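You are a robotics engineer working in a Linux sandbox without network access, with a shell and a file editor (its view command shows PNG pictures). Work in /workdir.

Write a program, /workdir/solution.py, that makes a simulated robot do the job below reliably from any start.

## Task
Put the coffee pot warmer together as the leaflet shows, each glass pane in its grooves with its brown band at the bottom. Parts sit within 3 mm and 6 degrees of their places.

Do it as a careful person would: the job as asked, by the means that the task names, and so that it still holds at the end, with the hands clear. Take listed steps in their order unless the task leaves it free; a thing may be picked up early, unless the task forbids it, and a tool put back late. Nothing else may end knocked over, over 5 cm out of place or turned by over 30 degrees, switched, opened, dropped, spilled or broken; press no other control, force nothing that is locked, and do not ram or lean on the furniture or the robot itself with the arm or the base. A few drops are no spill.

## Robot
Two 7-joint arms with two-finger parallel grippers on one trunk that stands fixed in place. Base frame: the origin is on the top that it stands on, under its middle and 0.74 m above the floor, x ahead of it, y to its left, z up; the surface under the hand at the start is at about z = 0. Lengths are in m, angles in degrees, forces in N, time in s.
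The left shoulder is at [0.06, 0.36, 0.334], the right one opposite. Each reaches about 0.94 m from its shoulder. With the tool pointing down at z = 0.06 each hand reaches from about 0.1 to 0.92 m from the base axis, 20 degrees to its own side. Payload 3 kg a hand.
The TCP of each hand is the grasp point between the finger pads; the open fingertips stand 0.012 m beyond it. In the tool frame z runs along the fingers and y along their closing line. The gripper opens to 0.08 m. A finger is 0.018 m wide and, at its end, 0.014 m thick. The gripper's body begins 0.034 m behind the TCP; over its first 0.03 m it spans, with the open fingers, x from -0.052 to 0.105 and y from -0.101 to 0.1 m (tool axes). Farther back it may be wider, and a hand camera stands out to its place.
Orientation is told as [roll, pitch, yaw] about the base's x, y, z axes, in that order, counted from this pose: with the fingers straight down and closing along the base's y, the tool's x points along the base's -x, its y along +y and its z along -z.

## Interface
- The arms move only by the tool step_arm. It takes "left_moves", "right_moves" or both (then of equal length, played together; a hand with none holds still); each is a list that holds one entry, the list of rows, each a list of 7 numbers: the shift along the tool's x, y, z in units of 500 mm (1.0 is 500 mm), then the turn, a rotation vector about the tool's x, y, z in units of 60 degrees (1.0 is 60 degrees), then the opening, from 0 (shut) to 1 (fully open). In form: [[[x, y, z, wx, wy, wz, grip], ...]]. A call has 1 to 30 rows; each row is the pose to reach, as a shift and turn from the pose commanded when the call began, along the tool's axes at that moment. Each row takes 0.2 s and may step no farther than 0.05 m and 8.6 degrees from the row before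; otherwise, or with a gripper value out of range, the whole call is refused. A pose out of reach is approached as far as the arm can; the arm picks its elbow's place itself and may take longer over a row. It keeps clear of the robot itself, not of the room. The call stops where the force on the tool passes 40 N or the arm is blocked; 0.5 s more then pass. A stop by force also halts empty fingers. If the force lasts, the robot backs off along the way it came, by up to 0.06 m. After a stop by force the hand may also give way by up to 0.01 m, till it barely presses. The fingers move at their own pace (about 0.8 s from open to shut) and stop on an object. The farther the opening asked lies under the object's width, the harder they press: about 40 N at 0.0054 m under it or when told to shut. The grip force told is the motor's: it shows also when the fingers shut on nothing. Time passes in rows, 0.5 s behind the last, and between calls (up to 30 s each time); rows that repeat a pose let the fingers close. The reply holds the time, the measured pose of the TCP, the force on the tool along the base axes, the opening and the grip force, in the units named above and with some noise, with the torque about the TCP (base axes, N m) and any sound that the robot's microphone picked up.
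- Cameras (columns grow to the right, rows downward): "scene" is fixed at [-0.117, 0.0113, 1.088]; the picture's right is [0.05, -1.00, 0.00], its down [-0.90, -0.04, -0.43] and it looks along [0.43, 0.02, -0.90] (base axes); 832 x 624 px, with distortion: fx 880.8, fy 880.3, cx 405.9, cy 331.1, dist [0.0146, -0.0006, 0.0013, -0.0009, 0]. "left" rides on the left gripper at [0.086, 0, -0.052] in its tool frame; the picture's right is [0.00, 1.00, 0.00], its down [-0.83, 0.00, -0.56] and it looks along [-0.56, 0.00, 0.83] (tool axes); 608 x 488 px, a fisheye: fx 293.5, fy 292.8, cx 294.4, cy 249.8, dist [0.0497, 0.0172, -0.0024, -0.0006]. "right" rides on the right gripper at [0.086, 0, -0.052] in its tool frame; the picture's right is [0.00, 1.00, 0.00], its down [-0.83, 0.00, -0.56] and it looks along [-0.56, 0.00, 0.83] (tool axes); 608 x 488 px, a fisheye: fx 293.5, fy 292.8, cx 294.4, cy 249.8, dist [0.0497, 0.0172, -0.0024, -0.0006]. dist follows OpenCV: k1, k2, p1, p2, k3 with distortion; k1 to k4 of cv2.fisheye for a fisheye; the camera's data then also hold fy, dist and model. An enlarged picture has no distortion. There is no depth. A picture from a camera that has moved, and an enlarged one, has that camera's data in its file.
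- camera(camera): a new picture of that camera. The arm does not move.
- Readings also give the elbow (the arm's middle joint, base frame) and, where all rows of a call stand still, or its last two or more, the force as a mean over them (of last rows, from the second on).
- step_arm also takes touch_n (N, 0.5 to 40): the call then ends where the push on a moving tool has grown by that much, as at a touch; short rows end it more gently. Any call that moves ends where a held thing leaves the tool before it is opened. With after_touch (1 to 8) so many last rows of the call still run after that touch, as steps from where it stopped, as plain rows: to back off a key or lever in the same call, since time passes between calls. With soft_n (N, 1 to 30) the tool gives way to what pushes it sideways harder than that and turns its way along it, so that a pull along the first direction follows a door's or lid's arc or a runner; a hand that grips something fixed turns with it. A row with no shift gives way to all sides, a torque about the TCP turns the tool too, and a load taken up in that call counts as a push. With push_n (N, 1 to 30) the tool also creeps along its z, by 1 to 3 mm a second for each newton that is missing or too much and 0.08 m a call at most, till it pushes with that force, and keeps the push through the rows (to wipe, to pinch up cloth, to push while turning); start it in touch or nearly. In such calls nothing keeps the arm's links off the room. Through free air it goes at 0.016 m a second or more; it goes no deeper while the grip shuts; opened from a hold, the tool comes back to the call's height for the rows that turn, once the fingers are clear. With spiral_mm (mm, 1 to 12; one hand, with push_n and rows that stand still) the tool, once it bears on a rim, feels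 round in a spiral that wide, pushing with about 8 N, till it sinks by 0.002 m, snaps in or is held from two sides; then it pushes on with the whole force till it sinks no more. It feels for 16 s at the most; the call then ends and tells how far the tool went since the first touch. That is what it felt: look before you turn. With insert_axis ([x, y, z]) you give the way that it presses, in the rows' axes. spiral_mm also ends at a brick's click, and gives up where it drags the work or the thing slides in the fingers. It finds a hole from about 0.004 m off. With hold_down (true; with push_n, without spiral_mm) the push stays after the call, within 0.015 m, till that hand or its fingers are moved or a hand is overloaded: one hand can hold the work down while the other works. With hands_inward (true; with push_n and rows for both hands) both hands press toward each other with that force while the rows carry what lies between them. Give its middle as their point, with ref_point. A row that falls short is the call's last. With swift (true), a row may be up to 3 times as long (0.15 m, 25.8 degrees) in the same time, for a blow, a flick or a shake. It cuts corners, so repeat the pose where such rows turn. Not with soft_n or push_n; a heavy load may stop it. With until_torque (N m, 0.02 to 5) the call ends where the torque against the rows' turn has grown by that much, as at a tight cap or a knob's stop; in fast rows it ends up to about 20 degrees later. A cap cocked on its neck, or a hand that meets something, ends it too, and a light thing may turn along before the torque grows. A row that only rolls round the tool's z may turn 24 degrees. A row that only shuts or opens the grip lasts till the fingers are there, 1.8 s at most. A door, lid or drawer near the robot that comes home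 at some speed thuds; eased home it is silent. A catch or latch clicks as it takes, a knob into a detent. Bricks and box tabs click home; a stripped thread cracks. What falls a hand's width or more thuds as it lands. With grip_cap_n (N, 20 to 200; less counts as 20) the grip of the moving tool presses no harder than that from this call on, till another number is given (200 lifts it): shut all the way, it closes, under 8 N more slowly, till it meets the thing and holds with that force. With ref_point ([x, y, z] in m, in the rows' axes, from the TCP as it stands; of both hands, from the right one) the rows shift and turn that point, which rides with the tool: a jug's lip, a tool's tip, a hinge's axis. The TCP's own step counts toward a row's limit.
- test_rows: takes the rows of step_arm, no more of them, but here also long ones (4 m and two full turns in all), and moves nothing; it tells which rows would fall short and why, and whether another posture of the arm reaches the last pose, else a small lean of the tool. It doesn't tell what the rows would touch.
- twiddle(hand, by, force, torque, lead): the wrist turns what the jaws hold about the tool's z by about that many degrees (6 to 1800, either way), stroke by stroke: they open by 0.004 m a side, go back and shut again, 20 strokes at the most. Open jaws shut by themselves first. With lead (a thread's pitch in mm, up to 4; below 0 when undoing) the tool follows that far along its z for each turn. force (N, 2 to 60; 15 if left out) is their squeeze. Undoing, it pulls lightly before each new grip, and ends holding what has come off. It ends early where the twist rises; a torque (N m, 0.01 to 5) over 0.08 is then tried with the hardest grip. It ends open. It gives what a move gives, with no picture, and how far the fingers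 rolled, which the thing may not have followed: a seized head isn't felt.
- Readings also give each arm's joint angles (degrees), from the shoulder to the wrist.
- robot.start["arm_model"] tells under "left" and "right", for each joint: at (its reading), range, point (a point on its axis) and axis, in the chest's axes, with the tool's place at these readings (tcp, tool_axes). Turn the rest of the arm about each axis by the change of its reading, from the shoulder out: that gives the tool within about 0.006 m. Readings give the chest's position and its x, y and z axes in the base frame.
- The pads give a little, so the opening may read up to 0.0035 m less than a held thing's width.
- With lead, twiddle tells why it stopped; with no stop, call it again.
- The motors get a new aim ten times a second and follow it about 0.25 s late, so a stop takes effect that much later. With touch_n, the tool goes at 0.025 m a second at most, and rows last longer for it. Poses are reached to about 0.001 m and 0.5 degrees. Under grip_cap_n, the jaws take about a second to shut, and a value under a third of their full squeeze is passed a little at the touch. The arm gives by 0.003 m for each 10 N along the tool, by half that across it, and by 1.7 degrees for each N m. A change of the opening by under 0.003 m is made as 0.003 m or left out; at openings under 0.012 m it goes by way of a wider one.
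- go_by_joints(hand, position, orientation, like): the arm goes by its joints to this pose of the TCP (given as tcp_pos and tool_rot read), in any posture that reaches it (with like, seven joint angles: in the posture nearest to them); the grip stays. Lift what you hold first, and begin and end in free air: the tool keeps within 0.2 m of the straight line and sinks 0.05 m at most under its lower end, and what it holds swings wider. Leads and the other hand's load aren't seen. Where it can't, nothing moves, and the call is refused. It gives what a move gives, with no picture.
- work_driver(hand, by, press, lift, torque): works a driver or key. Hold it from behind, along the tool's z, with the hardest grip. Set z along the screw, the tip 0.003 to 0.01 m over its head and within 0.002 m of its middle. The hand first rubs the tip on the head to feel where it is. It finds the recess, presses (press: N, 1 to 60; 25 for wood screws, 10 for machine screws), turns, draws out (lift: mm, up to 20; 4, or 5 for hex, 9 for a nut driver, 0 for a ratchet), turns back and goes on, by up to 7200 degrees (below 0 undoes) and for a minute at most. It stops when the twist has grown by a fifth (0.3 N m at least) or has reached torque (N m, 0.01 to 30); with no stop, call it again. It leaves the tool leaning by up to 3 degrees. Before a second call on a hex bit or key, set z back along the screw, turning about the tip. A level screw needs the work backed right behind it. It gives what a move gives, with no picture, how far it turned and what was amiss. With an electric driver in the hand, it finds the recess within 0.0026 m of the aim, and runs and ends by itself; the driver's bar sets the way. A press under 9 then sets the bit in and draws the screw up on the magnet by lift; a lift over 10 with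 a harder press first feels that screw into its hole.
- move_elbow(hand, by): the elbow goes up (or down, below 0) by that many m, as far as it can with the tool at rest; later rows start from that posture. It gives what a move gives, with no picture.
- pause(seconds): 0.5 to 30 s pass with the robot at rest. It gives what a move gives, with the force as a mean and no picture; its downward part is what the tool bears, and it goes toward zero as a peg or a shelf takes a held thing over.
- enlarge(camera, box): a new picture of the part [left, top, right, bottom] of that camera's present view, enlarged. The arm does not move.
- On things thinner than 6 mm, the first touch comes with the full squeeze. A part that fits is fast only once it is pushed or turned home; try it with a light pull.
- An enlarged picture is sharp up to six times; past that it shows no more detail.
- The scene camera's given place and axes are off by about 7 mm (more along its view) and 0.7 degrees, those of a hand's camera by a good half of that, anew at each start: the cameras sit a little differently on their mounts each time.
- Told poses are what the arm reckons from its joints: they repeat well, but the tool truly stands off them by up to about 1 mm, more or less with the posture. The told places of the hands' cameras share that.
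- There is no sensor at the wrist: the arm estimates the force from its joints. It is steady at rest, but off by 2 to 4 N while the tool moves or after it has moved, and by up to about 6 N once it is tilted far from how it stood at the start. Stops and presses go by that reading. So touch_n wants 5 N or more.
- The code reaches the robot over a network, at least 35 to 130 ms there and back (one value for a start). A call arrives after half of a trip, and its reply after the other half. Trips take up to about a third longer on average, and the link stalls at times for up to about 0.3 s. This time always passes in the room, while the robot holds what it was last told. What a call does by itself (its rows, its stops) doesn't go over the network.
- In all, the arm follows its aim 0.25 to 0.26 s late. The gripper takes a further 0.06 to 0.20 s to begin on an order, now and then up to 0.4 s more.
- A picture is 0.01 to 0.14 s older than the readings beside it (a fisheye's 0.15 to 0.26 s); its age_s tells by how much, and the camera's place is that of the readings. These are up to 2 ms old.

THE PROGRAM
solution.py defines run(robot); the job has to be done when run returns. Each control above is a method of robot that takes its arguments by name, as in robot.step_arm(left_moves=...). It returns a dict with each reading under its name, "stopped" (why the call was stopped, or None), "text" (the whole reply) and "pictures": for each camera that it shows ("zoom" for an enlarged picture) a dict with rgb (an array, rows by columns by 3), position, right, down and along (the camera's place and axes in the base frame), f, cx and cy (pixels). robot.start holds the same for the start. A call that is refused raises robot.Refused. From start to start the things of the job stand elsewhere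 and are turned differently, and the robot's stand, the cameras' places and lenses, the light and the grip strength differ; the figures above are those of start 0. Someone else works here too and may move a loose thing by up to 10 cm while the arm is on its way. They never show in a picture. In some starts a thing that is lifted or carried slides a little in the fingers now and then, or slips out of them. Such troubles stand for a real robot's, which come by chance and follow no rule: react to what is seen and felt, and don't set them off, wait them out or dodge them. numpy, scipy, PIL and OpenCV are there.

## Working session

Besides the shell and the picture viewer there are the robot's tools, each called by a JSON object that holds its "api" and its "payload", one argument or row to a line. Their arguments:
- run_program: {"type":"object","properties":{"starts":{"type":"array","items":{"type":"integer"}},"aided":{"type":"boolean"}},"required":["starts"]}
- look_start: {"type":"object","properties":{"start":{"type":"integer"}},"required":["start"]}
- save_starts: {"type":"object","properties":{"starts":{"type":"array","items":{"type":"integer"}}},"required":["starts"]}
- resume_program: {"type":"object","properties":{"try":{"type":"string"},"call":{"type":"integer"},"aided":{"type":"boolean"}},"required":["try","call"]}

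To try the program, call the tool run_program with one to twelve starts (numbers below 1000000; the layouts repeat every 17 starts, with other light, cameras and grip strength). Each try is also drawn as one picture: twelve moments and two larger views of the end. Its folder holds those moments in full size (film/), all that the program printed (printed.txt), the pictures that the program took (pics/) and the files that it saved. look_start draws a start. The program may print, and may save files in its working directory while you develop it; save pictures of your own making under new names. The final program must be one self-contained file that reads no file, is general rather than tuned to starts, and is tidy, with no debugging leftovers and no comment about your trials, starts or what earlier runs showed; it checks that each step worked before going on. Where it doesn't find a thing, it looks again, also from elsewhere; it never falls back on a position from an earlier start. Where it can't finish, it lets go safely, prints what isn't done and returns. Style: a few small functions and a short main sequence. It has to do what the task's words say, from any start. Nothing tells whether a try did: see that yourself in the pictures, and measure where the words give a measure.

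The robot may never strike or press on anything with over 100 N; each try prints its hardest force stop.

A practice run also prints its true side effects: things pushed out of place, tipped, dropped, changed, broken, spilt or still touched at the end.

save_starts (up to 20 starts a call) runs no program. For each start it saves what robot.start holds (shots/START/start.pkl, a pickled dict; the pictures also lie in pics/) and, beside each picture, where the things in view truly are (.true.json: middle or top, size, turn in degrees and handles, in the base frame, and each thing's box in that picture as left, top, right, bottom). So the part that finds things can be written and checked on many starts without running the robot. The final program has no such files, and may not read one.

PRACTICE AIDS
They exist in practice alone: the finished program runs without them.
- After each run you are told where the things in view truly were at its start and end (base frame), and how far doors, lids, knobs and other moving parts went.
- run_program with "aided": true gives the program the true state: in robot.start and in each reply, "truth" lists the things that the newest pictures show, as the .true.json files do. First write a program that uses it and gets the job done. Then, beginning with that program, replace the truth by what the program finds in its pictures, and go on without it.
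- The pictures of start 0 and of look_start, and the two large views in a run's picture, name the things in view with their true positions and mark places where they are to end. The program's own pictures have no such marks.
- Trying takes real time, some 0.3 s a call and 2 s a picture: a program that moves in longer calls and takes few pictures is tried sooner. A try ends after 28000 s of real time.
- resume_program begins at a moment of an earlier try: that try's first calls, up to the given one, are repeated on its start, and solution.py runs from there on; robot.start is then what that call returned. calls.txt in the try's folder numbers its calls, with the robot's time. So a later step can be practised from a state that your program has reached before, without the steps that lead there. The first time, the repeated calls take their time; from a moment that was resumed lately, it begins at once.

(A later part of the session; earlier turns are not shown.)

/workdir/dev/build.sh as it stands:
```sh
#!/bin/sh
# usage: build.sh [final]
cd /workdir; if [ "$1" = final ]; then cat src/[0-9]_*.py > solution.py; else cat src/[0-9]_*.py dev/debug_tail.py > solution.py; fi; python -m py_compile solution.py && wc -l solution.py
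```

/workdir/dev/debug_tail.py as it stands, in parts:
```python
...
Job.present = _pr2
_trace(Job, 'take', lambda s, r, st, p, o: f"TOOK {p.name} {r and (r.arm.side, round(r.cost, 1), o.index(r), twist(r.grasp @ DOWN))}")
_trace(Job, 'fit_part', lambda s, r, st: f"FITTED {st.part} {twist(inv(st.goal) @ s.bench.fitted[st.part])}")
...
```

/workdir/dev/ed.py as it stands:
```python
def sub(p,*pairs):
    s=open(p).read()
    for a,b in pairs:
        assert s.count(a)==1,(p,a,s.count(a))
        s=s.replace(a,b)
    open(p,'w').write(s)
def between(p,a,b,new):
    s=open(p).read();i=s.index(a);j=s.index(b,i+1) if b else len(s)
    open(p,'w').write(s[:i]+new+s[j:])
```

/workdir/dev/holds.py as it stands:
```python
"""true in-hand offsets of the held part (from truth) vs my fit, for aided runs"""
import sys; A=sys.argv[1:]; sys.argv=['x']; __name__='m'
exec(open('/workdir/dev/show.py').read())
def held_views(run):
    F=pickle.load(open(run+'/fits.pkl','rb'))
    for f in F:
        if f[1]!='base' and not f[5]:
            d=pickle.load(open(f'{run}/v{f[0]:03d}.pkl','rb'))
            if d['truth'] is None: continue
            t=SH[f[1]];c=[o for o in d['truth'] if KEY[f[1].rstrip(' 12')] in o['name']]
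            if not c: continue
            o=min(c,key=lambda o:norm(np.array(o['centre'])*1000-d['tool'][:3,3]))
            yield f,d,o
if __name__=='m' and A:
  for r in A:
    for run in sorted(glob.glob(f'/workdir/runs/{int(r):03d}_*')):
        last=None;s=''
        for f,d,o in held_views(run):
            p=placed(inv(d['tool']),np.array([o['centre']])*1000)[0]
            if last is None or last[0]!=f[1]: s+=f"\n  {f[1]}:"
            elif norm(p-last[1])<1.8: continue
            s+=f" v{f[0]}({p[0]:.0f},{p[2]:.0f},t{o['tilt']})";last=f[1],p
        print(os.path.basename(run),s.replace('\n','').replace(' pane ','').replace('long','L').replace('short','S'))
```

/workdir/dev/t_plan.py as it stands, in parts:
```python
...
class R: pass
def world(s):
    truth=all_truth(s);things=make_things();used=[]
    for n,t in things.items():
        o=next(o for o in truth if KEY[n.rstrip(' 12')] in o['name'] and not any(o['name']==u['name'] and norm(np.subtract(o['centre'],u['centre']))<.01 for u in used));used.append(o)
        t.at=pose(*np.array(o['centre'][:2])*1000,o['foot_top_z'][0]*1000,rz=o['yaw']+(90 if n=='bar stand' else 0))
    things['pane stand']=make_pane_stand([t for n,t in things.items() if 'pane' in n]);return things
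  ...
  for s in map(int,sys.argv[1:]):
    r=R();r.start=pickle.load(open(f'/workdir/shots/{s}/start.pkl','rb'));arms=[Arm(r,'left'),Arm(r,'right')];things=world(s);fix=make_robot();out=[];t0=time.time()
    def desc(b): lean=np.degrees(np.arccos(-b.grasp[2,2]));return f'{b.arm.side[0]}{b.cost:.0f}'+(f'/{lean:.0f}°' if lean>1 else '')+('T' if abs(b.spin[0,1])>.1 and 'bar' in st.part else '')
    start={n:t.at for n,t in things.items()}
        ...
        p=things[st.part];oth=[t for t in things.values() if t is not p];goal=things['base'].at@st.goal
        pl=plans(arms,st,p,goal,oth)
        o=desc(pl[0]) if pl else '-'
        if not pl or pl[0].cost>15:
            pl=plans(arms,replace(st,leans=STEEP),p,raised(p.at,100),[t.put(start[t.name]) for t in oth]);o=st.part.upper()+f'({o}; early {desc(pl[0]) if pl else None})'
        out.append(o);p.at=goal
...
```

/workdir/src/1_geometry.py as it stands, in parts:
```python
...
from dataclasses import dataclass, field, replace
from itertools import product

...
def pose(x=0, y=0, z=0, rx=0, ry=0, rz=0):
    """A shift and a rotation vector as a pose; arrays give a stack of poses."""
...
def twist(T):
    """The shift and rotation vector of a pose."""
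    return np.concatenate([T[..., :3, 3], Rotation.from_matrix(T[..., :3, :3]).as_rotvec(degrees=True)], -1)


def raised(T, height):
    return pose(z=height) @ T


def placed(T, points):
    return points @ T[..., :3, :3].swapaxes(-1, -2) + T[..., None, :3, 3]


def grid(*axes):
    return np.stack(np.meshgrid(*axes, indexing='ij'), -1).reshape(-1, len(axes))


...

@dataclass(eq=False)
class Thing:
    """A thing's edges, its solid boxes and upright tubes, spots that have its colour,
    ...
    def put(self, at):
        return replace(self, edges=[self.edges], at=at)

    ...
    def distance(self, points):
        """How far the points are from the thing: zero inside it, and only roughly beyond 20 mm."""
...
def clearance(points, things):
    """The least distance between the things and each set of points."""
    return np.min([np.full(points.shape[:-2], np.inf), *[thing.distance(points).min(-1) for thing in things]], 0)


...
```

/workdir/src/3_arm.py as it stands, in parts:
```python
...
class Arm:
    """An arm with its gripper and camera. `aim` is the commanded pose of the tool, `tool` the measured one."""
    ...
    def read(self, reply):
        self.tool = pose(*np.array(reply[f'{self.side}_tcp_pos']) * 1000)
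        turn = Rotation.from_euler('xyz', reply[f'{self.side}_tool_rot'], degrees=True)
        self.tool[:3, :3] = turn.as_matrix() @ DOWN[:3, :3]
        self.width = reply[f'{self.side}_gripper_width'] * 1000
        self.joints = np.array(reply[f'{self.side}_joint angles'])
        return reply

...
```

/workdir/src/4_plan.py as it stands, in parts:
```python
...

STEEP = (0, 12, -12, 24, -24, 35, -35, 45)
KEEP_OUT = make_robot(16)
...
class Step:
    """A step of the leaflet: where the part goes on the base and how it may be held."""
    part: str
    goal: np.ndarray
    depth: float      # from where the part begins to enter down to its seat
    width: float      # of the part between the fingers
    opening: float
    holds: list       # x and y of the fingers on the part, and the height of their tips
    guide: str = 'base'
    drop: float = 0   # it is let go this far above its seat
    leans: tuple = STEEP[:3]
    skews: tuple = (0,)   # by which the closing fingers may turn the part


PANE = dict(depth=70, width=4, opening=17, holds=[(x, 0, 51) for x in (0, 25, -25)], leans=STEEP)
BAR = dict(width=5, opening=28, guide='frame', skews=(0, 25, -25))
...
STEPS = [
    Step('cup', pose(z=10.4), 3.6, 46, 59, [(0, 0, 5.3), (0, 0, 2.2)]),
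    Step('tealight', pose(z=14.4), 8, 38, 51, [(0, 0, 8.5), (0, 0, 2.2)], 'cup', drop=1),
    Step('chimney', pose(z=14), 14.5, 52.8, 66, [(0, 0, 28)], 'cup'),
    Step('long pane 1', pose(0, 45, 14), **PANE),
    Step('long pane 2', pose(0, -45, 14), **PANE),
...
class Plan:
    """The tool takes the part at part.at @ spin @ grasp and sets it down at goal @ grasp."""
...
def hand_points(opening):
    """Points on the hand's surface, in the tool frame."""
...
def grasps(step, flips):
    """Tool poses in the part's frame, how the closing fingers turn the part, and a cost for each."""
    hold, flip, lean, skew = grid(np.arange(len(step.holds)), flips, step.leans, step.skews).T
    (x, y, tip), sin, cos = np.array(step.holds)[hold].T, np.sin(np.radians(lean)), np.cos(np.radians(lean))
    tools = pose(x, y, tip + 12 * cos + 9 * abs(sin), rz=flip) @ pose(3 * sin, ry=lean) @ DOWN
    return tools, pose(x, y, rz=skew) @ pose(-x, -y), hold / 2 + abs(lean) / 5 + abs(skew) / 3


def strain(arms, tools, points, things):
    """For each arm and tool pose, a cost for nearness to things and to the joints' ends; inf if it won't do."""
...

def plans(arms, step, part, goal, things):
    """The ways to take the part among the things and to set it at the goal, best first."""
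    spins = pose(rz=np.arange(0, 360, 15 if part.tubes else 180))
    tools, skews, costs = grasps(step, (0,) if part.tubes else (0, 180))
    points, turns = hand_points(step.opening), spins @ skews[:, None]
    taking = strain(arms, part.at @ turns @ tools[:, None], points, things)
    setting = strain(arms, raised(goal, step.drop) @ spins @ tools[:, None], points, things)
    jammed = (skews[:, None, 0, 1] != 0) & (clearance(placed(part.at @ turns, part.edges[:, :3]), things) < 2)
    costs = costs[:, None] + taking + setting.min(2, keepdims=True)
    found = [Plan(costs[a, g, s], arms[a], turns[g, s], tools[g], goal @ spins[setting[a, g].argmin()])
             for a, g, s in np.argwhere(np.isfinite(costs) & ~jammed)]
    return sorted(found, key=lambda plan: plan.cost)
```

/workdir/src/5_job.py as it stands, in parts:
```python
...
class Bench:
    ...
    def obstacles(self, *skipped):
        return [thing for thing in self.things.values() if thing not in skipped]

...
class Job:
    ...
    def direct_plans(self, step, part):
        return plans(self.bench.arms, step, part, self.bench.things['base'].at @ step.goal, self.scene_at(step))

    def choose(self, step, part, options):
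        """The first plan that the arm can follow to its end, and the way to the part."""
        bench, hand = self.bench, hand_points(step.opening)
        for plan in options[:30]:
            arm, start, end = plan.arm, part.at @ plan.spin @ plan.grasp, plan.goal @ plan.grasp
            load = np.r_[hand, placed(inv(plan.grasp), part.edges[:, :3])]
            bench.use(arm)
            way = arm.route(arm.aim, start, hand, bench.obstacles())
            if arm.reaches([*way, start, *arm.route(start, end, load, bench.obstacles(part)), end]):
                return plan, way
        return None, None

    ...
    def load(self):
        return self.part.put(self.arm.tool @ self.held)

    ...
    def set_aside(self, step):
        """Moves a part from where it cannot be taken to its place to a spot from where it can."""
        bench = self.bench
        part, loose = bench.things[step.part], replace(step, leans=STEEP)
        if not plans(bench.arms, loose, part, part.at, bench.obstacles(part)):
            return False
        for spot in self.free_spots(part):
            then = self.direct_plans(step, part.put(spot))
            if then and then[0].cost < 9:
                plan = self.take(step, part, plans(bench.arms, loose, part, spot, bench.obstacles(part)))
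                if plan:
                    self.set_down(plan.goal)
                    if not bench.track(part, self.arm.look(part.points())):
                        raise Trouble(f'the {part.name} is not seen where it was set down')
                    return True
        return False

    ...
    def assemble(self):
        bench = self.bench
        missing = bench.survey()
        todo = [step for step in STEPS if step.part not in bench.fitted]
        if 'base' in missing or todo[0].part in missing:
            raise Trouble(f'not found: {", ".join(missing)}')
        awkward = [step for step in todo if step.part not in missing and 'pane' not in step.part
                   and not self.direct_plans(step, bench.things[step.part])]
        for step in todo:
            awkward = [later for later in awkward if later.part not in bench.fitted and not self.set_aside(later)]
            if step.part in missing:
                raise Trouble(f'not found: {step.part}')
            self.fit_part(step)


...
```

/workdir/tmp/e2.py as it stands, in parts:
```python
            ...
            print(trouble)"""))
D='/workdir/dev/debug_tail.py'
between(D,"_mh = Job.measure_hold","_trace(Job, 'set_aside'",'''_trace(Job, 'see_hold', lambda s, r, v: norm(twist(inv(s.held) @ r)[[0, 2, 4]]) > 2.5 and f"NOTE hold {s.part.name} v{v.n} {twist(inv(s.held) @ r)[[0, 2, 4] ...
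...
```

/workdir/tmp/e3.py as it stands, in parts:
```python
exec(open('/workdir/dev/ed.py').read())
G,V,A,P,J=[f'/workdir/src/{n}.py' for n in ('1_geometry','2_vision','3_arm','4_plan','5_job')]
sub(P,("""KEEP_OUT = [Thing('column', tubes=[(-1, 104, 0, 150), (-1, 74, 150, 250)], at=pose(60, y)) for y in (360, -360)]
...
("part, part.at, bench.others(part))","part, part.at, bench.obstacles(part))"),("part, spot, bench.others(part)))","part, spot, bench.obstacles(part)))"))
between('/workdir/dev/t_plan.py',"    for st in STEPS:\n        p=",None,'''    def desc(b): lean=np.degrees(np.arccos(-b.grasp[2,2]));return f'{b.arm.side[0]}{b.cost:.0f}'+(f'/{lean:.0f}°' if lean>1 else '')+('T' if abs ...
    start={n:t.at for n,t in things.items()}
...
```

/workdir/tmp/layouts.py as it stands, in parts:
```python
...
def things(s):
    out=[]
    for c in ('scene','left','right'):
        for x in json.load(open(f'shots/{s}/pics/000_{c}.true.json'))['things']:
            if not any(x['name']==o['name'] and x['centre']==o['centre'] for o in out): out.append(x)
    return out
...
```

```bash
cd /workdir; export OMP_NUM_THREADS=1; cat > dev/t_hard.py <<'EOF'
import sys; B=sys.argv[1:]; sys.argv=['x']; __name__='m'
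exec(open('/workdir/dev/t_plan.py').read())
def report(s,name):
    r=R();r.start=pickle.load(open(f'/workdir/shots/{s}/start.pkl','rb'));arms=[Arm(r,'left'),Arm(r,'right')];things=world(s)
    st=next(st for st in STEPS if st.part==name);p=things[name];oth=[t for t in things.values() if t is not p and 'pane' not in t.name]
    print('L',s,name,twist(p.at)[[0,1,5]])
    xm=p.edges[:,0].max()
    st=replace(st,holds=[(x,0,t) for x in np.arange(-xm+5,xm-4,8.5) for t in (3,9)],leans=(0,12,-12,24,-24,35,-35,45,55),skews=(0,13,-13,25,-25,40,-40))
    tools,skews,costs=grasps(st,(0,180));par=grid(np.arange(len(st.holds)),(0,180),st.leans,st.skews)
    P=p.at@skews@tools;pts=hand_points(st.opening)
    c=np.concatenate([strain(arms,q,pts,oth) for q in np.array_split(P,6)],1);jam=clearance(placed(p.at@skews,p.edges[:,:3]),oth)
    for i,a in enumerate(arms):
        for k in np.argsort(c[i]+costs/10+100*((jam<2)&(par[:,3]!=0)))[:6]:
            H=placed(P[k],pts);print('  ',a.side,st.holds[int(par[k,0])],par[k,1:],f'c{c[i,k]:.0f} jam{jam[k]:.0f} intr',[(t.distance(H)<4).sum() for t in KEEP_OUT],f'room{clearance(H,oth):.0f}')
for b in B: s,n=b.split(':');report(int(s),n)
EOF
python dev/t_hard.py "4:short bar" > tmp/p1.txt & python dev/t_hard.py "9:short bar"; wait; cat tmp/p1.txt | sed 's/np.float64//g; s/np.int64//g'
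```

```text
L 9 short bar [ 225. -279.   14.]
   left (np.float64(42.5), 0, 3) [180   0 -13] c7 jam18 intr [np.int64(0), np.int64(0), np.int64(0)] room6
   left (np.float64(42.5), 0, 3) [  0   0 -13] c7 jam18 intr [np.int64(0), np.int64(0), np.int64(0)] room6
   left (np.float64(42.5), 0, 9) [180   0 -13] c7 jam18 intr [np.int64(0), np.int64(0), np.int64(0)] room6
   left (np.float64(42.5), 0, 9) [  0   0 -13] c7 jam18 intr [np.int64(0), np.int64(0), np.int64(0)] room6
   left (np.float64(25.5), 0, 3) [180   0 -25] c9 jam24 intr [np.int64(0), np.int64(0), np.int64(0)] room4
   left (np.float64(25.5), 0, 3) [  0   0 -25] c9 jam24 intr [np.int64(0), np.int64(0), np.int64(0)] room4
   right (np.float64(-42.5), 0, 3) [0 0 0] cinf jam2 intr [np.int64(0), np.int64(0), np.int64(157)] room0
   right (np.float64(-42.5), 0, 3) [ 0  0 13] cinf jam5 intr [np.int64(0), np.int64(0), np.int64(139)] room0
   right (np.float64(-42.5), 0, 3) [  0   0 -13] cinf jam0 intr [np.int64(0), np.int64(0), np.int64(233)] room0
   right (np.float64(-42.5), 0, 3) [ 0  0 25] cinf jam7 intr [np.int64(0), np.int64(0), np.int64(141)] room0
   right (np.float64(-42.5), 0, 3) [  0   0 -25] cinf jam0 intr [np.int64(0), np.int64(0), np.int64(246)] room0
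   right (np.float64(-42.5), 0, 3) [ 0  0 40] cinf jam4 intr [np.int64(0), np.int64(0), np.int64(178)] room0
L 4 short bar [ 203. -380.  102.]
   left ((0.0), 0, 9) [  0 -12  40] c20 jam38 intr [(0), (0), (10)] room13
   left ((0.0), 0, 3) [  0 -12  40] c21 jam38 intr [(0), (0), (10)] room10
   left ((-34.0), 0, 9) [ 0  0 40] c22 jam60 intr [(0), (0), (12)] room32
   left ((-34.0), 0, 3) [ 0  0 40] c23 jam60 intr [(0), (0), (13)] room29
   left ((-25.5), 0, 9) [ 0  0 40] c25 jam55 intr [(0), (0), (20)] room27
   left ((42.5), 0, 9) [  0  45 -40] c23 jam38 intr [(0), (0), (18)] room6
   right ((-42.5), 0, 9) [180  55  25] c4 jam58 intr [(0), (0), (0)] room40
   right ((-42.5), 0, 9) [180  55  13] c4 jam48 intr [(0), (0), (0)] room45
   right ((-42.5), 0, 9) [180  55  40] c3 jam65 intr [(0), (0), (0)] room17
   right ((-34.0), 0, 9) [180  55  25] c4 jam54 intr [(0), (0), (0)] room33
   right ((-34.0), 0, 9) [180  55  13] c5 jam47 intr [(0), (0), (0)] room37
   right ((-34.0), 0, 9) [180  55  40] c4 jam60 intr [(0), (0), (0)] room12
```

```bash
cd /workdir; export OMP_NUM_THREADS=1; cat > tmp/e4.py <<'EOF'
exec(open('/workdir/dev/ed.py').read())
G,V,A,P,J=[f'/workdir/src/{n}.py' for n in ('1_geometry','2_vision','3_arm','4_plan','5_job')]
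sub(G,("from itertools import product","from itertools import islice, product"))
sub(P,("STEEP = (0, 12, -12, 24, -24, 35, -35, 45)","LEANS = (0, 12, -12, 24, 35, 45, 55, -24, -35)"),
("    leans: tuple = STEEP[:3]\n","    leans: tuple = LEANS\n"))
between(P,"PANE = dict(","@dataclass(eq=False)\nclass Plan",'''def holds_along(reach, tips):
    return [(x * reach, 0, tip) for tip in tips for x in sorted(np.linspace(-1, 1, 11), key=abs)]


PANE = dict(depth=70, width=4, opening=17, holds=[(x, 0, tip) for tip in (51, 56) for x in (0, 12, -12, 25, -25)])
BAR = dict(width=5, opening=28, guide='frame', skews=(0, 13, -13, 25, -25, 40, -40))
STEPS = [
    Step('cup', pose(z=10.4), 3.6, 46, 59, [(0, 0, 2.2), (0, 0, 5.3)], leans=LEANS[:5]),
    Step('tealight', pose(z=14.4), 8, 38, 51, [(0, 0, 2.2), (0, 0, 8.5)], 'cup', drop=1, leans=LEANS[:5]),
    Step('chimney', pose(z=14), 14.5, 52.8, 66, [(0, 0, 28)], 'cup', leans=LEANS[:5]),
    Step('long pane 1', pose(0, 45, 14), **PANE),
    Step('long pane 2', pose(0, -45, 14), **PANE),
    Step('short pane 1', pose(65, 0, 14, rz=90), **PANE),
    Step('short pane 2', pose(-65, 0, 14, rz=90), **PANE),
    Step('frame', pose(z=84), 9.2, 19, 32, [(x, 45.5, 2.5) for x in (0, 20, -20)], leans=LEANS[:5]),
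    Step('long bar', pose(z=90), 10, holds=holds_along(62, (3, 9)), **BAR),
    Step('short bar', pose(z=90, rz=90), 18, holds=holds_along(42, (3, 9)), **BAR)]


''')
sub(P,("    (x, y, tip), sin, cos = np.array(step.holds)[hold].T, np.sin","    holds = np.array(step.holds)[hold]\n    (x, y, tip), sin, cos = holds.T, np.sin"),
("    return tools, pose(x, y, rz=skew) @ pose(-x, -y), hold / 2 + abs(lean) / 5 + abs(skew) / 3\n",
"    costs = norm((holds - holds[0]) / (12, 12, 5), axis=1) + abs(lean) / 5 + abs(skew) / 4\n    return tools, pose(x, y, rz=skew) @ pose(-x, -y), costs\n"))
between(P,"def plans(",None,'''def plans(arms, step, part, goal, things):
    """Yields the ways to take the part among the things and to set it at the goal, best first."""
    spins = pose(rz=np.arange(0, 360, 15 if part.tubes else 180))
    all_grasps = grasps(step, (0,) if part.tubes else (0, 180))
    order, points, found = np.argsort(all_grasps[2], kind='stable'), hand_points(step.opening), []
    for batch in np.array_split(order, len(order) * len(spins) // 200 + 1):
        tools, skews, costs = (values[batch] for values in all_grasps)
        turns = spins @ skews[:, None]
        jammed = (skews[:, None, 0, 1] != 0) & (clearance(placed(part.at @ turns, part.edges[:, :3]), things) < 2)
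        taking = np.where(jammed, np.inf, strain(arms, part.at @ turns @ tools[:, None], points, things))
        if np.isfinite(taking).any():
            setting = strain(arms, raised(goal, step.drop) @ spins @ tools[:, None], points, things)
            total = costs[:, None] + taking + setting.min(2, keepdims=True)
            found += [Plan(total[a, g, s], arms[a], turns[g, s], tools[g], goal @ spins[setting[a, g].argmin()])
                      for a, g, s in np.argwhere(np.isfinite(total))]
        found.sort(key=lambda plan: plan.cost)
        while found and found[0].cost < costs[-1] + 6:
            yield found.pop(0)
    yield from found


def least_cost(options):
    return min([plan.cost for plan in islice(options, 1)], default=np.inf)


''')
sub(J,("for plan in options[:30]:","for plan in islice(options, 30):"),
("replace(step, leans=STEEP)","replace(step, leans=LEANS)"),
("        if not plans(bench.arms, loose, part, part.at, bench.obstacles(part)):\n","        if not any(plans(bench.arms, loose, part, raised(part.at, 100), bench.obstacles(part))):\n"),
("""            then = self.direct_plans(step, part.put(spot))
            if then and then[0].cost < 9:
""","""            if least_cost(self.direct_plans(step, part.put(spot))) < 10:
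"""),
("and not self.direct_plans(step, bench.things[step.part])]","and least_cost(self.direct_plans(step, bench.things[step.part])) > 22]"))
sub('/workdir/dev/t_plan.py',("pl=plans(arms,st,p,goal,oth)","pl=list(islice(plans(arms,st,p,goal,oth),1))"),("pl=plans(arms,replace(st,leans=STEEP),p,raised(p.at,100),[t.put(start[t.name]) for t in oth])","pl=list(islice(plans(arms,replace(st,leans=LEANS),p,raised(p.at,100),[t.put(start[t.name]) for t in oth]),1))"),
("+('T' if","+(f'x{abs(b.grasp[0,3]):.0f}' if abs(b.grasp[0,3])>5 else '')+('T' if"))
sub('/workdir/dev/debug_tail.py',("round(r.cost, 1), o.index(r), ","round(r.cost, 1), twist(r.spin)[5].round(), "))
EOF
python tmp/e4.py; dev/build.sh; python dev/t_plan.py 0 1 2 3 4 5 6 7 8 > tmp/p1.txt & python dev/t_plan.py 9 10 11 12 13 14 15 16 > tmp/p2.txt; wait; cat tmp/p1.txt tmp/p2.txt
```

```text
1181 solution.py
0 r11 l7 r8 r5 l6 r6 r4 l4 l10x25 l7x17 13s
1 l9 l6 CHIMNEY(l25/24°; early l12/35°) r5 r6 r6 r4 l4 LONG BAR(l21/35°x51; early l16/12°x63) l12/12°x17 38s
2 r10 r10 r8 r5 l5 r6 r4 l4 LONG BAR(l19/24°x38T; early l20/24°x63) l8x17 40s
3 l7 r8 r8 l5 l5 l5 r5 l11/12°x21 l12x37T l10x17 11s
4 CUP(l15/12°; early l9/24°) l6 r7 l5 l5 l5 l5 l6x20 l9 SHORT BAR(r25/55°x28T; early r26/55°x44) 41s
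5 r8 l9/12° r5 l5 l5 l5 r4 l4 l15/35°x39 l9x17 13s
6 r13/12° r6 l5 r7 r5 SHORT PANE 1(r30/35°x27; early r29/35°x27) r7 r5 r8 r9x17 14s
7 r7 TEALIGHT(r22/12°; early r16/24°) r8/12° r5 r5 r5 r4 r4 r8 r7x17 12s
8 r10 l8 l5 l5 l5 l5 l4 l5 LONG BAR(-; early l8x25) l14x25 41s
9 r12/12° l7 r9/12° l6 l6 l9 l5 l4 LONG BAR(l20/12°T; early l9) SHORT BAR(-; early l19x42T) 56s
10 r8 TEALIGHT(-; early r26/35°) r5 r5 l5 r6 r4 l4 l6 SHORT BAR(l18/24°x26T; early l21/24°x26T) 42s
11 r9 l9/12° r5 l5 l5 l6 r5 l5 l8 l10x17 9s
12 r12 l7 r9 l5 l5 l5 r4 l4 l12 r15/12°x26T 15s
13 l11/12° l9 l8/12° l5 l7 l6 l4 r9/12° LONG BAR(l19/12°x38T; early l5) SHORT BAR(r19/45°x27; early r20/55°x19) 28s
14 r12/12° TEALIGHT(r41/12°; early r20/35°) r8/12° l6 l5 l8 r5 l5 l7x12 SHORT BAR(l15/24°x26; early l17/24°x26) 27s
15 l9 r7 CHIMNEY(l15/24°; early l14/35°) r5 r5 r6 r4 r5 LONG BAR(r16/24°x38T; early r15x62T) l8x17 29s
16 l9 r6 r6 r5 r5 r6 r4 l4 l9x25 l10x17 12s
```

```bash
cd /workdir; sed -i 's/part.put(spot))) < 10:/part.put(spot))) < 16:/' src/5_job.py; dev/build.sh
```

```text
1181 solution.py
```

{"api": "run_program", "payload": {
  "starts": [35,36,38,40,41,42,43,44,46,47,48,49],
  "aided": true
}}

```text
start 35: the program ran to its end; ended at 890 s after 554 calls; force stops 0; side effects: none; picture: runs/015_start35/film.png
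truly, at the start (base frame, m): brass candle cup middle [0.176, -0.122, 0.006], turned 169.0 degrees; white tealight middle [0.48, 0.245, 0.008], turned -81.0 degrees; short glass chimney middle [0.106, -0.019, 0.023], turned 33.0 degrees; short green glass pane middle [0.302, 0.158, 0.04], turned -72.0 degrees; short green glass pane middle [0.341, 0.17, 0.04], turned -72.0 degrees; long orange glass pane middle [0.379, 0.182, 0.04], turned -72.0 degrees; long orange glass pane middle [0.417, 0.194, 0.04], turned -72.0 degrees; bronze crown frame middle [0.408, -0.266, 0.008], turned -86.0 degrees; long brass grate bar middle [0.23, -0.073, 0.009], turned -86.0 degrees; short brass grate bar middle [0.166, -0.21, 0.009], turned -1.0 degrees; leaflet middle [0.613, -0.032, 0.133], turned -98.0 degrees; beech pane stand middle [0.36, 0.176, 0.01], turned -72.0 degrees; bronze warmer base middle [0.315, -0.03, 0.047], turned -90.0 degrees; beech bar stand middle [0.275, -0.22, 0.007], turned -90.0 degrees
truly, at the end (base frame, m): brass candle cup middle [0.315, -0.031, 0.016], turned 80.0 degrees; white tealight middle [0.316, -0.03, 0.022], turned -11.0 degrees; short glass chimney middle [0.315, -0.03, 0.037], turned -42.0 degrees; short green glass pane middle [0.315, 0.035, 0.048], turned 0.0 degrees; short green glass pane middle [0.315, -0.095, 0.048], turned -180.0 degrees; long orange glass pane middle [0.27, -0.03, 0.048], turned -90.0 degrees; long orange glass pane middle [0.36, -0.031, 0.048], turned -90.0 degrees; bronze crown frame middle [0.316, -0.03, 0.092], turned -90.0 degrees; long brass grate bar middle [0.316, -0.031, 0.1], turned -90.0 degrees; short brass grate bar middle [0.316, -0.031, 0.1], turned 0.0 degrees
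the hand was stopped while it carried the tealight
The warmer is put together.

start 36: the program ran to its end; ended at 838 s after 490 calls; force stops 0; side effects: none; picture: runs/015_start36/film.png
truly, at the start (base frame, m): brass candle cup middle [0.29, 0.287, 0.006], turned -101.0 degrees; white tealight middle [0.078, 0.149, 0.008], turned 104.0 degrees; short glass chimney middle [0.158, 0.174, 0.023], turned -162.0 degrees; short green glass pane middle [0.338, 0.159, 0.04], turned -78.0 degrees; short green glass pane middle [0.377, 0.167, 0.04], turned -78.0 degrees; long orange glass pane middle [0.416, 0.175, 0.04], turned -78.0 degrees; long orange glass pane middle [0.456, 0.183, 0.04], turned -78.0 degrees; bronze crown frame middle [0.438, -0.228, 0.008], turned 101.0 degrees; long brass grate bar middle [0.167, -0.24, 0.009], turned 125.0 degrees; short brass grate bar middle [0.19, -0.134, 0.009], turned 168.0 degrees; leaflet middle [0.634, -0.05, 0.133], turned -90.0 degrees; bronze warmer base middle [0.315, -0.03, 0.047], turned -90.0 degrees; beech pane stand middle [0.397, 0.171, 0.01], turned -78.0 degrees
truly, at the end (base frame, m): brass candle cup middle [0.315, -0.031, 0.016], turned -83.0 degrees; white tealight middle [0.125, 0.063, 0.008], turned 112.0 degrees; short glass chimney middle [0.158, 0.174, 0.023], turned -162.0 degrees; short green glass pane middle [0.338, 0.159, 0.04], turned -78.0 degrees; short green glass pane middle [0.377, 0.167, 0.04], turned -78.0 degrees; long orange glass pane middle [0.416, 0.175, 0.04], turned -78.0 degrees; long orange glass pane middle [0.456, 0.183, 0.04], turned -78.0 degrees; bronze crown frame middle [0.438, -0.228, 0.008], turned 101.0 degrees; long brass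 grate bar middle [0.167, -0.24, 0.009], turned 125.0 degrees; short brass grate bar middle [0.19, -0.134, 0.009], turned 168.0 degrees
the cup slipped out of the fingers
the tealight does not go into its place
the tealight is no longer where it was
the tealight does not go into its place
Not done: tealight, chimney, long pane 1, long pane 2, short pane 1, short pane 2, frame, long bar, short bar

start 38: the program ran to its end; ended at 1304 s after 798 calls; force stops 0; side effects: none; picture: runs/015_start38/film.png
truly, at the start (base frame, m): brass candle cup middle [0.116, -0.034, 0.006], turned 146.0 degrees; white tealight middle [0.494, 0.083, 0.008], turned -171.0 degrees; short glass chimney middle [0.315, 0.189, 0.023], turned 5.0 degrees; short green glass pane middle [0.299, 0.036, 0.04], turned -72.0 degrees; short green glass pane middle [0.337, 0.048, 0.04], turned -72.0 degrees; long orange glass pane middle [0.375, 0.06, 0.04], turned -72.0 degrees; long orange glass pane middle [0.413, 0.072, 0.04], turned -72.0 degrees; bronze crown frame middle [0.431, -0.307, 0.008], turned -86.0 degrees; long brass grate bar middle [0.106, -0.179, 0.009], turned -146.0 degrees; short brass grate bar middle [0.203, -0.38, 0.009], turned 102.0 degrees; leaflet middle [0.636, -0.172, 0.133], turned -88.0 degrees; bronze warmer base middle [0.315, -0.13, 0.047], turned -90.0 degrees; beech bar stand middle [0.275, -0.32, 0.007], turned -90.0 degrees; beech pane stand middle [0.356, 0.054, 0.01], turned -72.0 degrees
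truly, at the end (base frame, m): brass candle cup middle [0.315, -0.13, 0.016], turned -58.0 degrees; white tealight middle [0.495, 0.082, 0.008], turned -169.0 degrees; short glass chimney middle [0.315, 0.189, 0.023], turned 5.0 degrees; short green glass pane middle [0.301, 0.037, 0.04], turned -72.0 degrees; short green glass pane middle [0.337, 0.048, 0.04], turned -72.0 degrees; long orange glass pane middle [0.375, 0.06, 0.04], turned -72.0 degrees; long orange glass pane middle [0.413, 0.072, 0.04], turned -72.0 degrees; bronze crown frame middle [0.431, -0.307, 0.008], turned -86.0 degrees; long brass grate bar middle [0.106, -0.179, 0.009], turned -146.0 degrees; short brass grate bar middle [0.164, 0.135, 0.009], turned 180.0 degrees
the tealight does not go into its place
the hand was stopped while it carried the tealight
the tealight does not go into its place
the tealight does not go into its place
Not done: tealight, chimney, long pane 1, long pane 2, short pane 1, short pane 2, frame, long bar, short bar

start 40: the program ran to its end; ended at 1295 s after 880 calls; force stops 0; side effects: none; picture: runs/015_start40/film.png
truly, at the start (base frame, m): brass candle cup middle [0.292, 0.417, 0.006], turned -54.0 degrees; white tealight middle [0.451, -0.039, 0.008], turned -156.0 degrees; short glass chimney middle [0.478, 0.323, 0.023], turned 179.0 degrees; short green glass pane middle [0.23, 0.28, 0.04], turned -108.0 degrees; short green glass pane middle [0.268, 0.268, 0.04], turned -108.0 degrees; long orange glass pane middle [0.306, 0.256, 0.04], turned -108.0 degrees; long orange glass pane middle [0.344, 0.244, 0.04], turned -108.0 degrees; bronze crown frame middle [0.441, -0.209, 0.008], turned -6.0 degrees; long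 brass grate bar middle [0.136, 0.16, 0.009], turned 71.0 degrees; short brass grate bar middle [0.453, 0.047, 0.009], turned -49.0 degrees; leaflet middle [0.644, 0.034, 0.133], turned -90.0 degrees; bronze warmer base middle [0.315, 0.07, 0.047], turned -90.0 degrees; beech pane stand middle [0.287, 0.262, 0.01], turned -108.0 degrees; beech bar stand middle [0.275, -0.12, 0.007], turned -90.0 degrees
truly, at the end (base frame, m): brass candle cup middle [0.315, 0.07, 0.016], turned 154.0 degrees; white tealight middle [0.315, 0.07, 0.022], turned -58.0 degrees; short glass chimney middle [0.315, 0.07, 0.037], turned 120.0 degrees; short green glass pane middle [0.315, 0.135, 0.048], turned 0.0 degrees; short green glass pane middle [0.315, 0.005, 0.048], turned 180.0 degrees; long orange glass pane middle [0.27, 0.07, 0.048], turned -90.0 degrees; long orange glass pane middle [0.36, 0.07, 0.048], turned -90.0 degrees; bronze crown frame middle [0.314, 0.07, 0.092], turned -90.0 degrees; long brass grate bar middle [0.314, 0.07, 0.1], turned -90.0 degrees; short brass grate bar middle [0.314, 0.07, 0.1], turned -180.0 degrees
the tealight does not go into its place
the short bar does not go into its place
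the short bar does not go into its place
The warmer is put together.

start 41: the program ran to its end; ended at 1260 s after 770 calls; force stops 0; side effects: none; picture: runs/015_start41/film.png
truly, at the start (base frame, m): brass candle cup middle [0.432, 0.074, 0.006], turned -64.0 degrees; white tealight middle [0.206, 0.37, 0.008], turned -15.0 degrees; short glass chimney middle [0.378, 0.404, 0.023], turned 63.0 degrees; short green glass pane middle [0.356, 0.284, 0.04], turned -99.0 degrees; short green glass pane middle [0.396, 0.278, 0.04], turned -99.0 degrees; long orange glass pane middle [0.435, 0.272, 0.04], turned -99.0 degrees; long orange glass pane middle [0.475, 0.265, 0.04], turned -99.0 degrees; bronze crown frame middle [0.437, -0.095, 0.008], turned -9.0 degrees; long brass grate bar middle [0.24, 0.241, 0.009], turned 147.0 degrees; short brass grate bar middle [0.101, 0.081, 0.009], turned -141.0 degrees; leaflet middle [0.644, 0.06, 0.133], turned -89.0 degrees; beech pane stand middle [0.415, 0.275, 0.01], turned -99.0 degrees; bronze warmer base middle [0.315, 0.07, 0.047], turned -90.0 degrees
truly, at the end (base frame, m): brass candle cup middle [0.315, 0.07, 0.016], turned 22.0 degrees; white tealight middle [0.361, -0.27, 0.008], turned 13.0 degrees; short glass chimney middle [0.378, 0.404, 0.023], turned 63.0 degrees; short green glass pane middle [0.356, 0.284, 0.04], turned -99.0 degrees; short green glass pane middle [0.396, 0.278, 0.04], turned -99.0 degrees; long orange glass pane middle [0.435, 0.272, 0.04], turned -99.0 degrees; long orange glass pane middle [0.475, 0.265, 0.04], turned -99.0 degrees; bronze crown frame middle [0.437, -0.095, 0.008], turned -9.0 degrees; long brass grate bar middle [0.24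, 0.241, 0.009], turned 147.0 degrees; short brass grate bar middle [0.101, 0.081, 0.009], turned -141.0 degrees
the tealight does not go into its place
the tealight does not go into its place
the tealight does not go into its place
the tealight does not go into its place
Not done: tealight, chimney, long pane 1, long pane 2, short pane 1, short pane 2, frame, long bar, short bar

start 42: the program ran to its end; ended at 1313 s after 744 calls; force stops 0; side effects: none; picture: runs/015_start42/film.png
truly, at the start (base frame, m): white tealight middle [0.467, -0.103, 0.008], turned -20.0 degrees; short glass chimney middle [0.26, 0.02, 0.023], turned 85.0 degrees; short green glass pane middle [0.326, 0.038, 0.04], turned -83.0 degrees; short green glass pane middle [0.365, 0.043, 0.04], turned -83.0 degrees; long orange glass pane middle [0.405, 0.048, 0.04], turned -83.0 degrees; long orange glass pane middle [0.445, 0.053, 0.04], turned -83.0 degrees; bronze crown frame middle [0.412, -0.329, 0.008], turned -91.0 degrees; long brass grate bar middle [0.404, -0.159, 0.009], turned 81.0 degrees; short brass grate bar middle [0.328, -0.297, 0.009], turned 90.0 degrees; leaflet middle [0.615, -0.132, 0.133], turned -90.0 degrees; beech bar stand middle [0.275, -0.32, 0.007], turned -90.0 degrees; bronze warmer base middle [0.315, -0.13, 0.047], turned -90.0 degrees; beech pane stand middle [0.385, 0.045, 0.01], turned -83.0 degrees
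truly, at the end (base frame, m): brass candle cup middle [0.315, -0.131, 0.016], turned 31.0 degrees; white tealight middle [0.467, -0.104, 0.008], turned -19.0 degrees; short glass chimney middle [0.26, 0.02, 0.023], turned 85.0 degrees; short green glass pane middle [0.326, 0.038, 0.04], turned -83.0 degrees; short green glass pane middle [0.365, 0.043, 0.04], turned -83.0 degrees; long orange glass pane middle [0.405, 0.048, 0.04], turned -83.0 degrees; long orange glass pane middle [0.445, 0.053, 0.04], turned -83.0 degrees; bronze crown frame middle [0.412, -0.329, 0.008], turned -91.0 degrees; long brass grate bar middle [0.15, -0.135, 0.009], turned 0.0 degrees; short brass grate bar middle [0.328, -0.297, 0.009], turned 90.0 degrees
the tealight does not go into its place
the tealight does not go into its place
the tealight does not go into its place
the tealight does not go into its place
Not done: tealight, chimney, long pane 1, long pane 2, short pane 1, short pane 2, frame, long bar, short bar

start 43: the program ran to its end; ended at 1111 s after 686 calls; force stops 0; side effects: none; picture: runs/015_start43/film.png
truly, at the start (base frame, m): brass candle cup middle [0.16, 0.077, 0.006], turned 79.0 degrees; white tealight middle [0.143, -0.014, 0.008], turned -74.0 degrees; short glass chimney middle [0.321, 0.221, 0.023], turned -23.0 degrees; short green glass pane middle [0.253, 0.087, 0.04], turned -126.0 degrees; short green glass pane middle [0.285, 0.063, 0.04], turned -126.0 degrees; long orange glass pane middle [0.317, 0.04, 0.04], turned -126.0 degrees; long orange glass pane middle [0.35, 0.016, 0.04], turned -126.0 degrees; bronze crown frame middle [0.371, -0.356, 0.008], turned 170.0 degrees; long brass grate bar middle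 [0.109, -0.123, 0.009], turned -93.0 degrees; short brass grate bar middle [0.225, -0.279, 0.009], turned 14.0 degrees; leaflet middle [0.541, -0.035, 0.133], turned -92.0 degrees; bronze warmer base middle [0.265, -0.13, 0.047], turned -90.0 degrees; beech pane stand middle [0.301, 0.052, 0.01], turned -126.0 degrees
truly, at the end (base frame, m): brass candle cup middle [0.265, -0.131, 0.016], turned -26.0 degrees; white tealight middle [0.265, -0.131, 0.022], turned 12.0 degrees; short glass chimney middle [0.266, -0.131, 0.037], turned 67.0 degrees; short green glass pane middle [0.246, 0.093, 0.04], turned -126.0 degrees; short green glass pane middle [0.278, 0.069, 0.04], turned -126.0 degrees; long orange glass pane middle [0.22, -0.13, 0.048], turned -90.0 degrees; long orange glass pane middle [0.31, -0.13, 0.048], turned -90.0 degrees; bronze crown frame middle [0.371, -0.356, 0.008], turned 170.0 degrees; long brass grate bar middle [0.109, -0.123, 0.009], turned -93.0 degrees; short brass grate bar middle [0.453, 0.315, 0.009], turned 0.0 degrees
the tealight does not go into its place
the long pane 2 does not go into its place
the long pane 2 is not seen in the fingers
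the short pane 1 is no longer where it was
Not done: short pane 1, short pane 2, frame, long bar, short bar

start 44: the program ran to its end; ended at 936 s after 576 calls; force stops 0; side effects: none; picture: runs/015_start44/film.png
truly, at the start (base frame, m): brass candle cup middle [0.226, 0.128, 0.006], turned -72.0 degrees; white tealight middle [0.078, 0.24, 0.008], turned -179.0 degrees; short glass chimney middle [0.138, 0.075, 0.023], turned 88.0 degrees; short green glass pane middle [0.361, 0.186, 0.04], turned -112.0 degrees; short green glass pane middle [0.399, 0.171, 0.04], turned -112.0 degrees; long orange glass pane middle [0.436, 0.156, 0.04], turned -112.0 degrees; long orange glass pane middle [0.473, 0.142, 0.04], turned -112.0 degrees; bronze crown frame middle [0.388, -0.27, 0.008], turned 87.0 degrees; long brass grate bar middle [0.105, -0.085, 0.009], turned 110.0 degrees; short brass grate bar middle [0.158, -0.229, 0.009], turned 123.0 degrees; leaflet middle [0.625, -0.162, 0.133], turned -86.0 degrees; beech pane stand middle [0.417, 0.164, 0.01], turned -112.0 degrees
truly, at the end (base frame, m): brass candle cup middle [0.316, -0.03, 0.016], turned -54.0 degrees; white tealight middle [0.316, -0.031, 0.022], turned -169.0 degrees; short glass chimney middle [0.316, -0.03, 0.037], turned 12.0 degrees; short green glass pane middle [0.315, 0.035, 0.048], turned -180.0 degrees; short green glass pane middle [0.316, -0.095, 0.048], turned 0.0 degrees; long orange glass pane middle [0.36, -0.029, 0.048], turned -90.0 degrees; long orange glass pane middle [0.27, -0.03, 0.048], turned -90.0 degrees; bronze crown frame middle [0.315, -0.03, 0.092], turned 90.0 degrees; long brass grate bar middle [0.315, -0.03, 0.1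], turned -90.0 degrees; short brass grate bar middle [0.315, -0.031, 0.1], turned 0.0 degrees
the cup is no longer where it was
the short bar is no longer where it was
The warmer is put together.

start 46: the program ran to its end; ended at 1209 s after 727 calls; force stops 0; side effects: none; picture: runs/015_start46/film.png
truly, at the start (base frame, m): brass candle cup middle [0.188, 0.216, 0.006], turned -117.0 degrees; white tealight middle [0.169, -0.102, 0.008], turned 173.0 degrees; short glass chimney middle [0.245, 0.315, 0.023], turned 152.0 degrees; short green glass pane middle [0.376, 0.128, 0.04], turned -87.0 degrees; short green glass pane middle [0.416, 0.13, 0.04], turned -87.0 degrees; long orange glass pane middle [0.456, 0.133, 0.04], turned -87.0 degrees; long orange glass pane middle [0.496, 0.135, 0.04], turned -87.0 degrees; bronze crown frame middle [0.427, -0.234, 0.008], turned 152.0 degrees; long brass grate bar middle [0.177, -0.217, 0.016], turned -122.0 degrees; short brass grate bar middle [0.191, 0.048, 0.009], turned 75.0 degrees; leaflet middle [0.635, -0.064, 0.133], turned -91.0 degrees; beech pane stand middle [0.436, 0.131, 0.01], turned -87.0 degrees
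truly, at the end (base frame, m): brass candle cup middle [0.315, -0.03, 0.016], turned -126.0 degrees; white tealight middle [0.169, -0.102, 0.008], turned 174.0 degrees; short glass chimney middle [0.245, 0.315, 0.023], turned 152.0 degrees; short green glass pane middle [0.376, 0.128, 0.04], turned -87.0 degrees; short green glass pane middle [0.416, 0.13, 0.04], turned -87.0 degrees; long orange glass pane middle [0.456, 0.133, 0.04], turned -87.0 degrees; long orange glass pane middle [0.496, 0.135, 0.04], turned -87.0 degrees; bronze crown frame middle [0.427, -0.234, 0.008], turned 152.0 degrees; long brass grate bar middle [0.177, -0.217, 0.016], turned -122.0 degrees
the tealight does not go into its place
the hand was stopped while it carried the tealight
the tealight does not go into its place
the tealight does not go into its place
Not done: tealight, chimney, long pane 1, long pane 2, short pane 1, short pane 2, frame, long bar, short bar

start 47: the program ran to its end; ended at 1052 s after 653 calls; force stops 0; side effects: none; picture: runs/015_start47/film.png
truly, at the start (base frame, m): brass candle cup middle [0.193, 0.071, 0.006], turned -127.0 degrees; white tealight middle [0.185, -0.164, 0.008], turned 26.0 degrees; short glass chimney middle [0.291, 0.154, 0.023], turned 8.0 degrees; short green glass pane middle [0.311, -0.014, 0.04], turned -83.0 degrees; short green glass pane middle [0.351, -0.009, 0.04], turned -83.0 degrees; long orange glass pane middle [0.391, -0.005, 0.04], turned -83.0 degrees; long orange glass pane middle [0.43, 0.0, 0.04], turned -83.0 degrees; bronze crown frame middle [0.42, -0.502, 0.008], turned 174.0 degrees; long brass grate bar middle [0.448, -0.234, 0.009], turned -103.0 degrees; short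 brass grate bar middle [0.16, -0.504, 0.009], turned -109.0 degrees; leaflet middle [0.622, -0.273, 0.133], turned -89.0 degrees; bronze warmer base middle [0.315, -0.23, 0.047], turned -90.0 degrees; beech bar stand middle [0.275, -0.42, 0.007], turned -90.0 degrees; beech pane stand middle [0.371, -0.007, 0.01], turned -83.0 degrees
truly, at the end (base frame, m): brass candle cup middle [0.314, -0.231, 0.016], turned 37.0 degrees; white tealight middle [0.181, -0.162, 0.008], turned 46.0 degrees; short glass chimney middle [0.291, 0.154, 0.023], turned 8.0 degrees; short green glass pane middle [0.311, -0.014, 0.04], turned -83.0 degrees; short green glass pane middle [0.351, -0.009, 0.04], turned -83.0 degrees; long orange glass pane middle [0.391, -0.005, 0.04], turned -83.0 degrees; long orange glass pane middle [0.43, 0.0, 0.04], turned -83.0 degrees; bronze crown frame middle [0.42, -0.502, 0.008], turned 174.0 degrees; long brass grate bar middle [0.448, -0.234, 0.009], turned -103.0 degrees; short brass grate bar middle [0.16, -0.504, 0.009], turned -109.0 degrees
the tealight does not go into its place
the hand was stopped while it carried the tealight
the tealight does not go into its place
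the tealight does not go into its place
Not done: tealight, chimney, long pane 1, long pane 2, short pane 1, short pane 2, frame, long bar, short bar

start 48: the program ran to its end; ended at 603 s after 303 calls; force stops 0; side effects: none; picture: runs/015_start48/film.png
truly, at the start (base frame, m): brass candle cup middle [0.189, 0.15, 0.006], turned -107.0 degrees; white tealight middle [0.08, 0.047, 0.008], turned 88.0 degrees; short glass chimney middle [0.321, 0.318, 0.023], turned -174.0 degrees; short green glass pane middle [0.278, 0.095, 0.04], turned -88.0 degrees; short green glass pane middle [0.318, 0.096, 0.04], turned -88.0 degrees; long orange glass pane middle [0.358, 0.098, 0.04], turned -88.0 degrees; long orange glass pane middle [0.398, 0.099, 0.04], turned -88.0 degrees; bronze crown frame middle [0.299, -0.297, 0.008], turned -94.0 degrees; long brass grate bar middle [0.36, -0.045, 0.009], turned 52.0 degrees; short brass grate bar middle [0.042, -0.187, 0.009], turned -149.0 degrees; leaflet middle [0.538, -0.206, 0.133], turned -89.0 degrees; beech pane stand middle [0.338, 0.097, 0.01], turned -88.0 degrees; bronze warmer base middle [0.215, -0.08, 0.047], turned -90.0 degrees
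truly, at the end (base frame, m): brass candle cup middle [0.215, -0.08, 0.016], turned 12.0 degrees; white tealight middle [0.214, -0.079, 0.022], turned -102.0 degrees; short glass chimney middle [0.215, -0.079, 0.037], turned -80.0 degrees; short green glass pane middle [0.278, 0.095, 0.04], turned -88.0 degrees; short green glass pane middle [0.318, 0.096, 0.04], turned -88.0 degrees; long orange glass pane middle [0.358, 0.098, 0.04], turned -88.0 degrees; long orange glass pane middle [0.398, 0.099, 0.04], turned -88.0 degrees; bronze crown frame middle [0.299, -0.297, 0.008], turned -94.0 degrees; long brass grate bar middle [0.36, -0.045, 0.009], turned 52.0 degrees; short brass grate bar middle [0.042, -0.187, 0.009], turned -149.0 degrees
the chimney is not seen in its place
the chimney is no longer where it was
the chimney is no longer where it was
the chimney is no longer where it was
Not done: chimney, long pane 1, long pane 2, short pane 1, short pane 2, frame, long bar, short bar

start 49: the program ran to its end; ended at 1190 s after 729 calls; force stops 0; side effects: none; picture: runs/015_start49/film.png
truly, at the start (base frame, m): brass candle cup middle [0.473, 0.363, 0.006], turned -78.0 degrees; white tealight middle [0.147, 0.091, 0.008], turned -162.0 degrees; short glass chimney middle [0.26, 0.458, 0.023], turned 55.0 degrees; short green glass pane middle [0.297, 0.256, 0.04], turned -103.0 degrees; short green glass pane middle [0.336, 0.247, 0.04], turned -103.0 degrees; long orange glass pane middle [0.375, 0.238, 0.04], turned -103.0 degrees; long orange glass pane middle [0.414, 0.229, 0.04], turned -103.0 degrees; bronze crown frame middle [0.411, -0.142, 0.008], turned -90.0 degrees; long brass grate bar middle [0.119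, -0.043, 0.009], turned 60.0 degrees; short brass grate bar middle [0.292, -0.22, 0.009], turned 76.0 degrees; leaflet middle [0.611, 0.007, 0.133], turned -95.0 degrees; bronze warmer base middle [0.315, 0.07, 0.047], turned -90.0 degrees; beech pane stand middle [0.356, 0.242, 0.01], turned -103.0 degrees; beech bar stand middle [0.275, -0.12, 0.007], turned -90.0 degrees
truly, at the end (base frame, m): brass candle cup middle [0.316, 0.071, 0.016], turned -79.0 degrees; white tealight middle [0.147, 0.096, 0.008], turned -162.0 degrees; short glass chimney middle [0.26, 0.458, 0.023], turned 55.0 degrees; short green glass pane middle [0.297, 0.256, 0.04], turned -103.0 degrees; short green glass pane middle [0.336, 0.247, 0.04], turned -103.0 degrees; long orange glass pane middle [0.375, 0.238, 0.04], turned -103.0 degrees; long orange glass pane middle [0.414, 0.229, 0.04], turned -103.0 degrees; bronze crown frame middle [0.411, -0.142, 0.008], turned -90.0 degrees; long brass grate bar middle [0.119, -0.043, 0.009], turned 60.0 degrees; short brass grate bar middle [0.292, -0.22, 0.009], turned 76.0 degrees
the tealight does not go into its place
the hand was stopped while it carried the tealight
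the tealight does not go into its place
the tealight does not go into its place
Not done: tealight, chimney, long pane 1, long pane 2, short pane 1, short pane 2, frame, long bar, short bar
```

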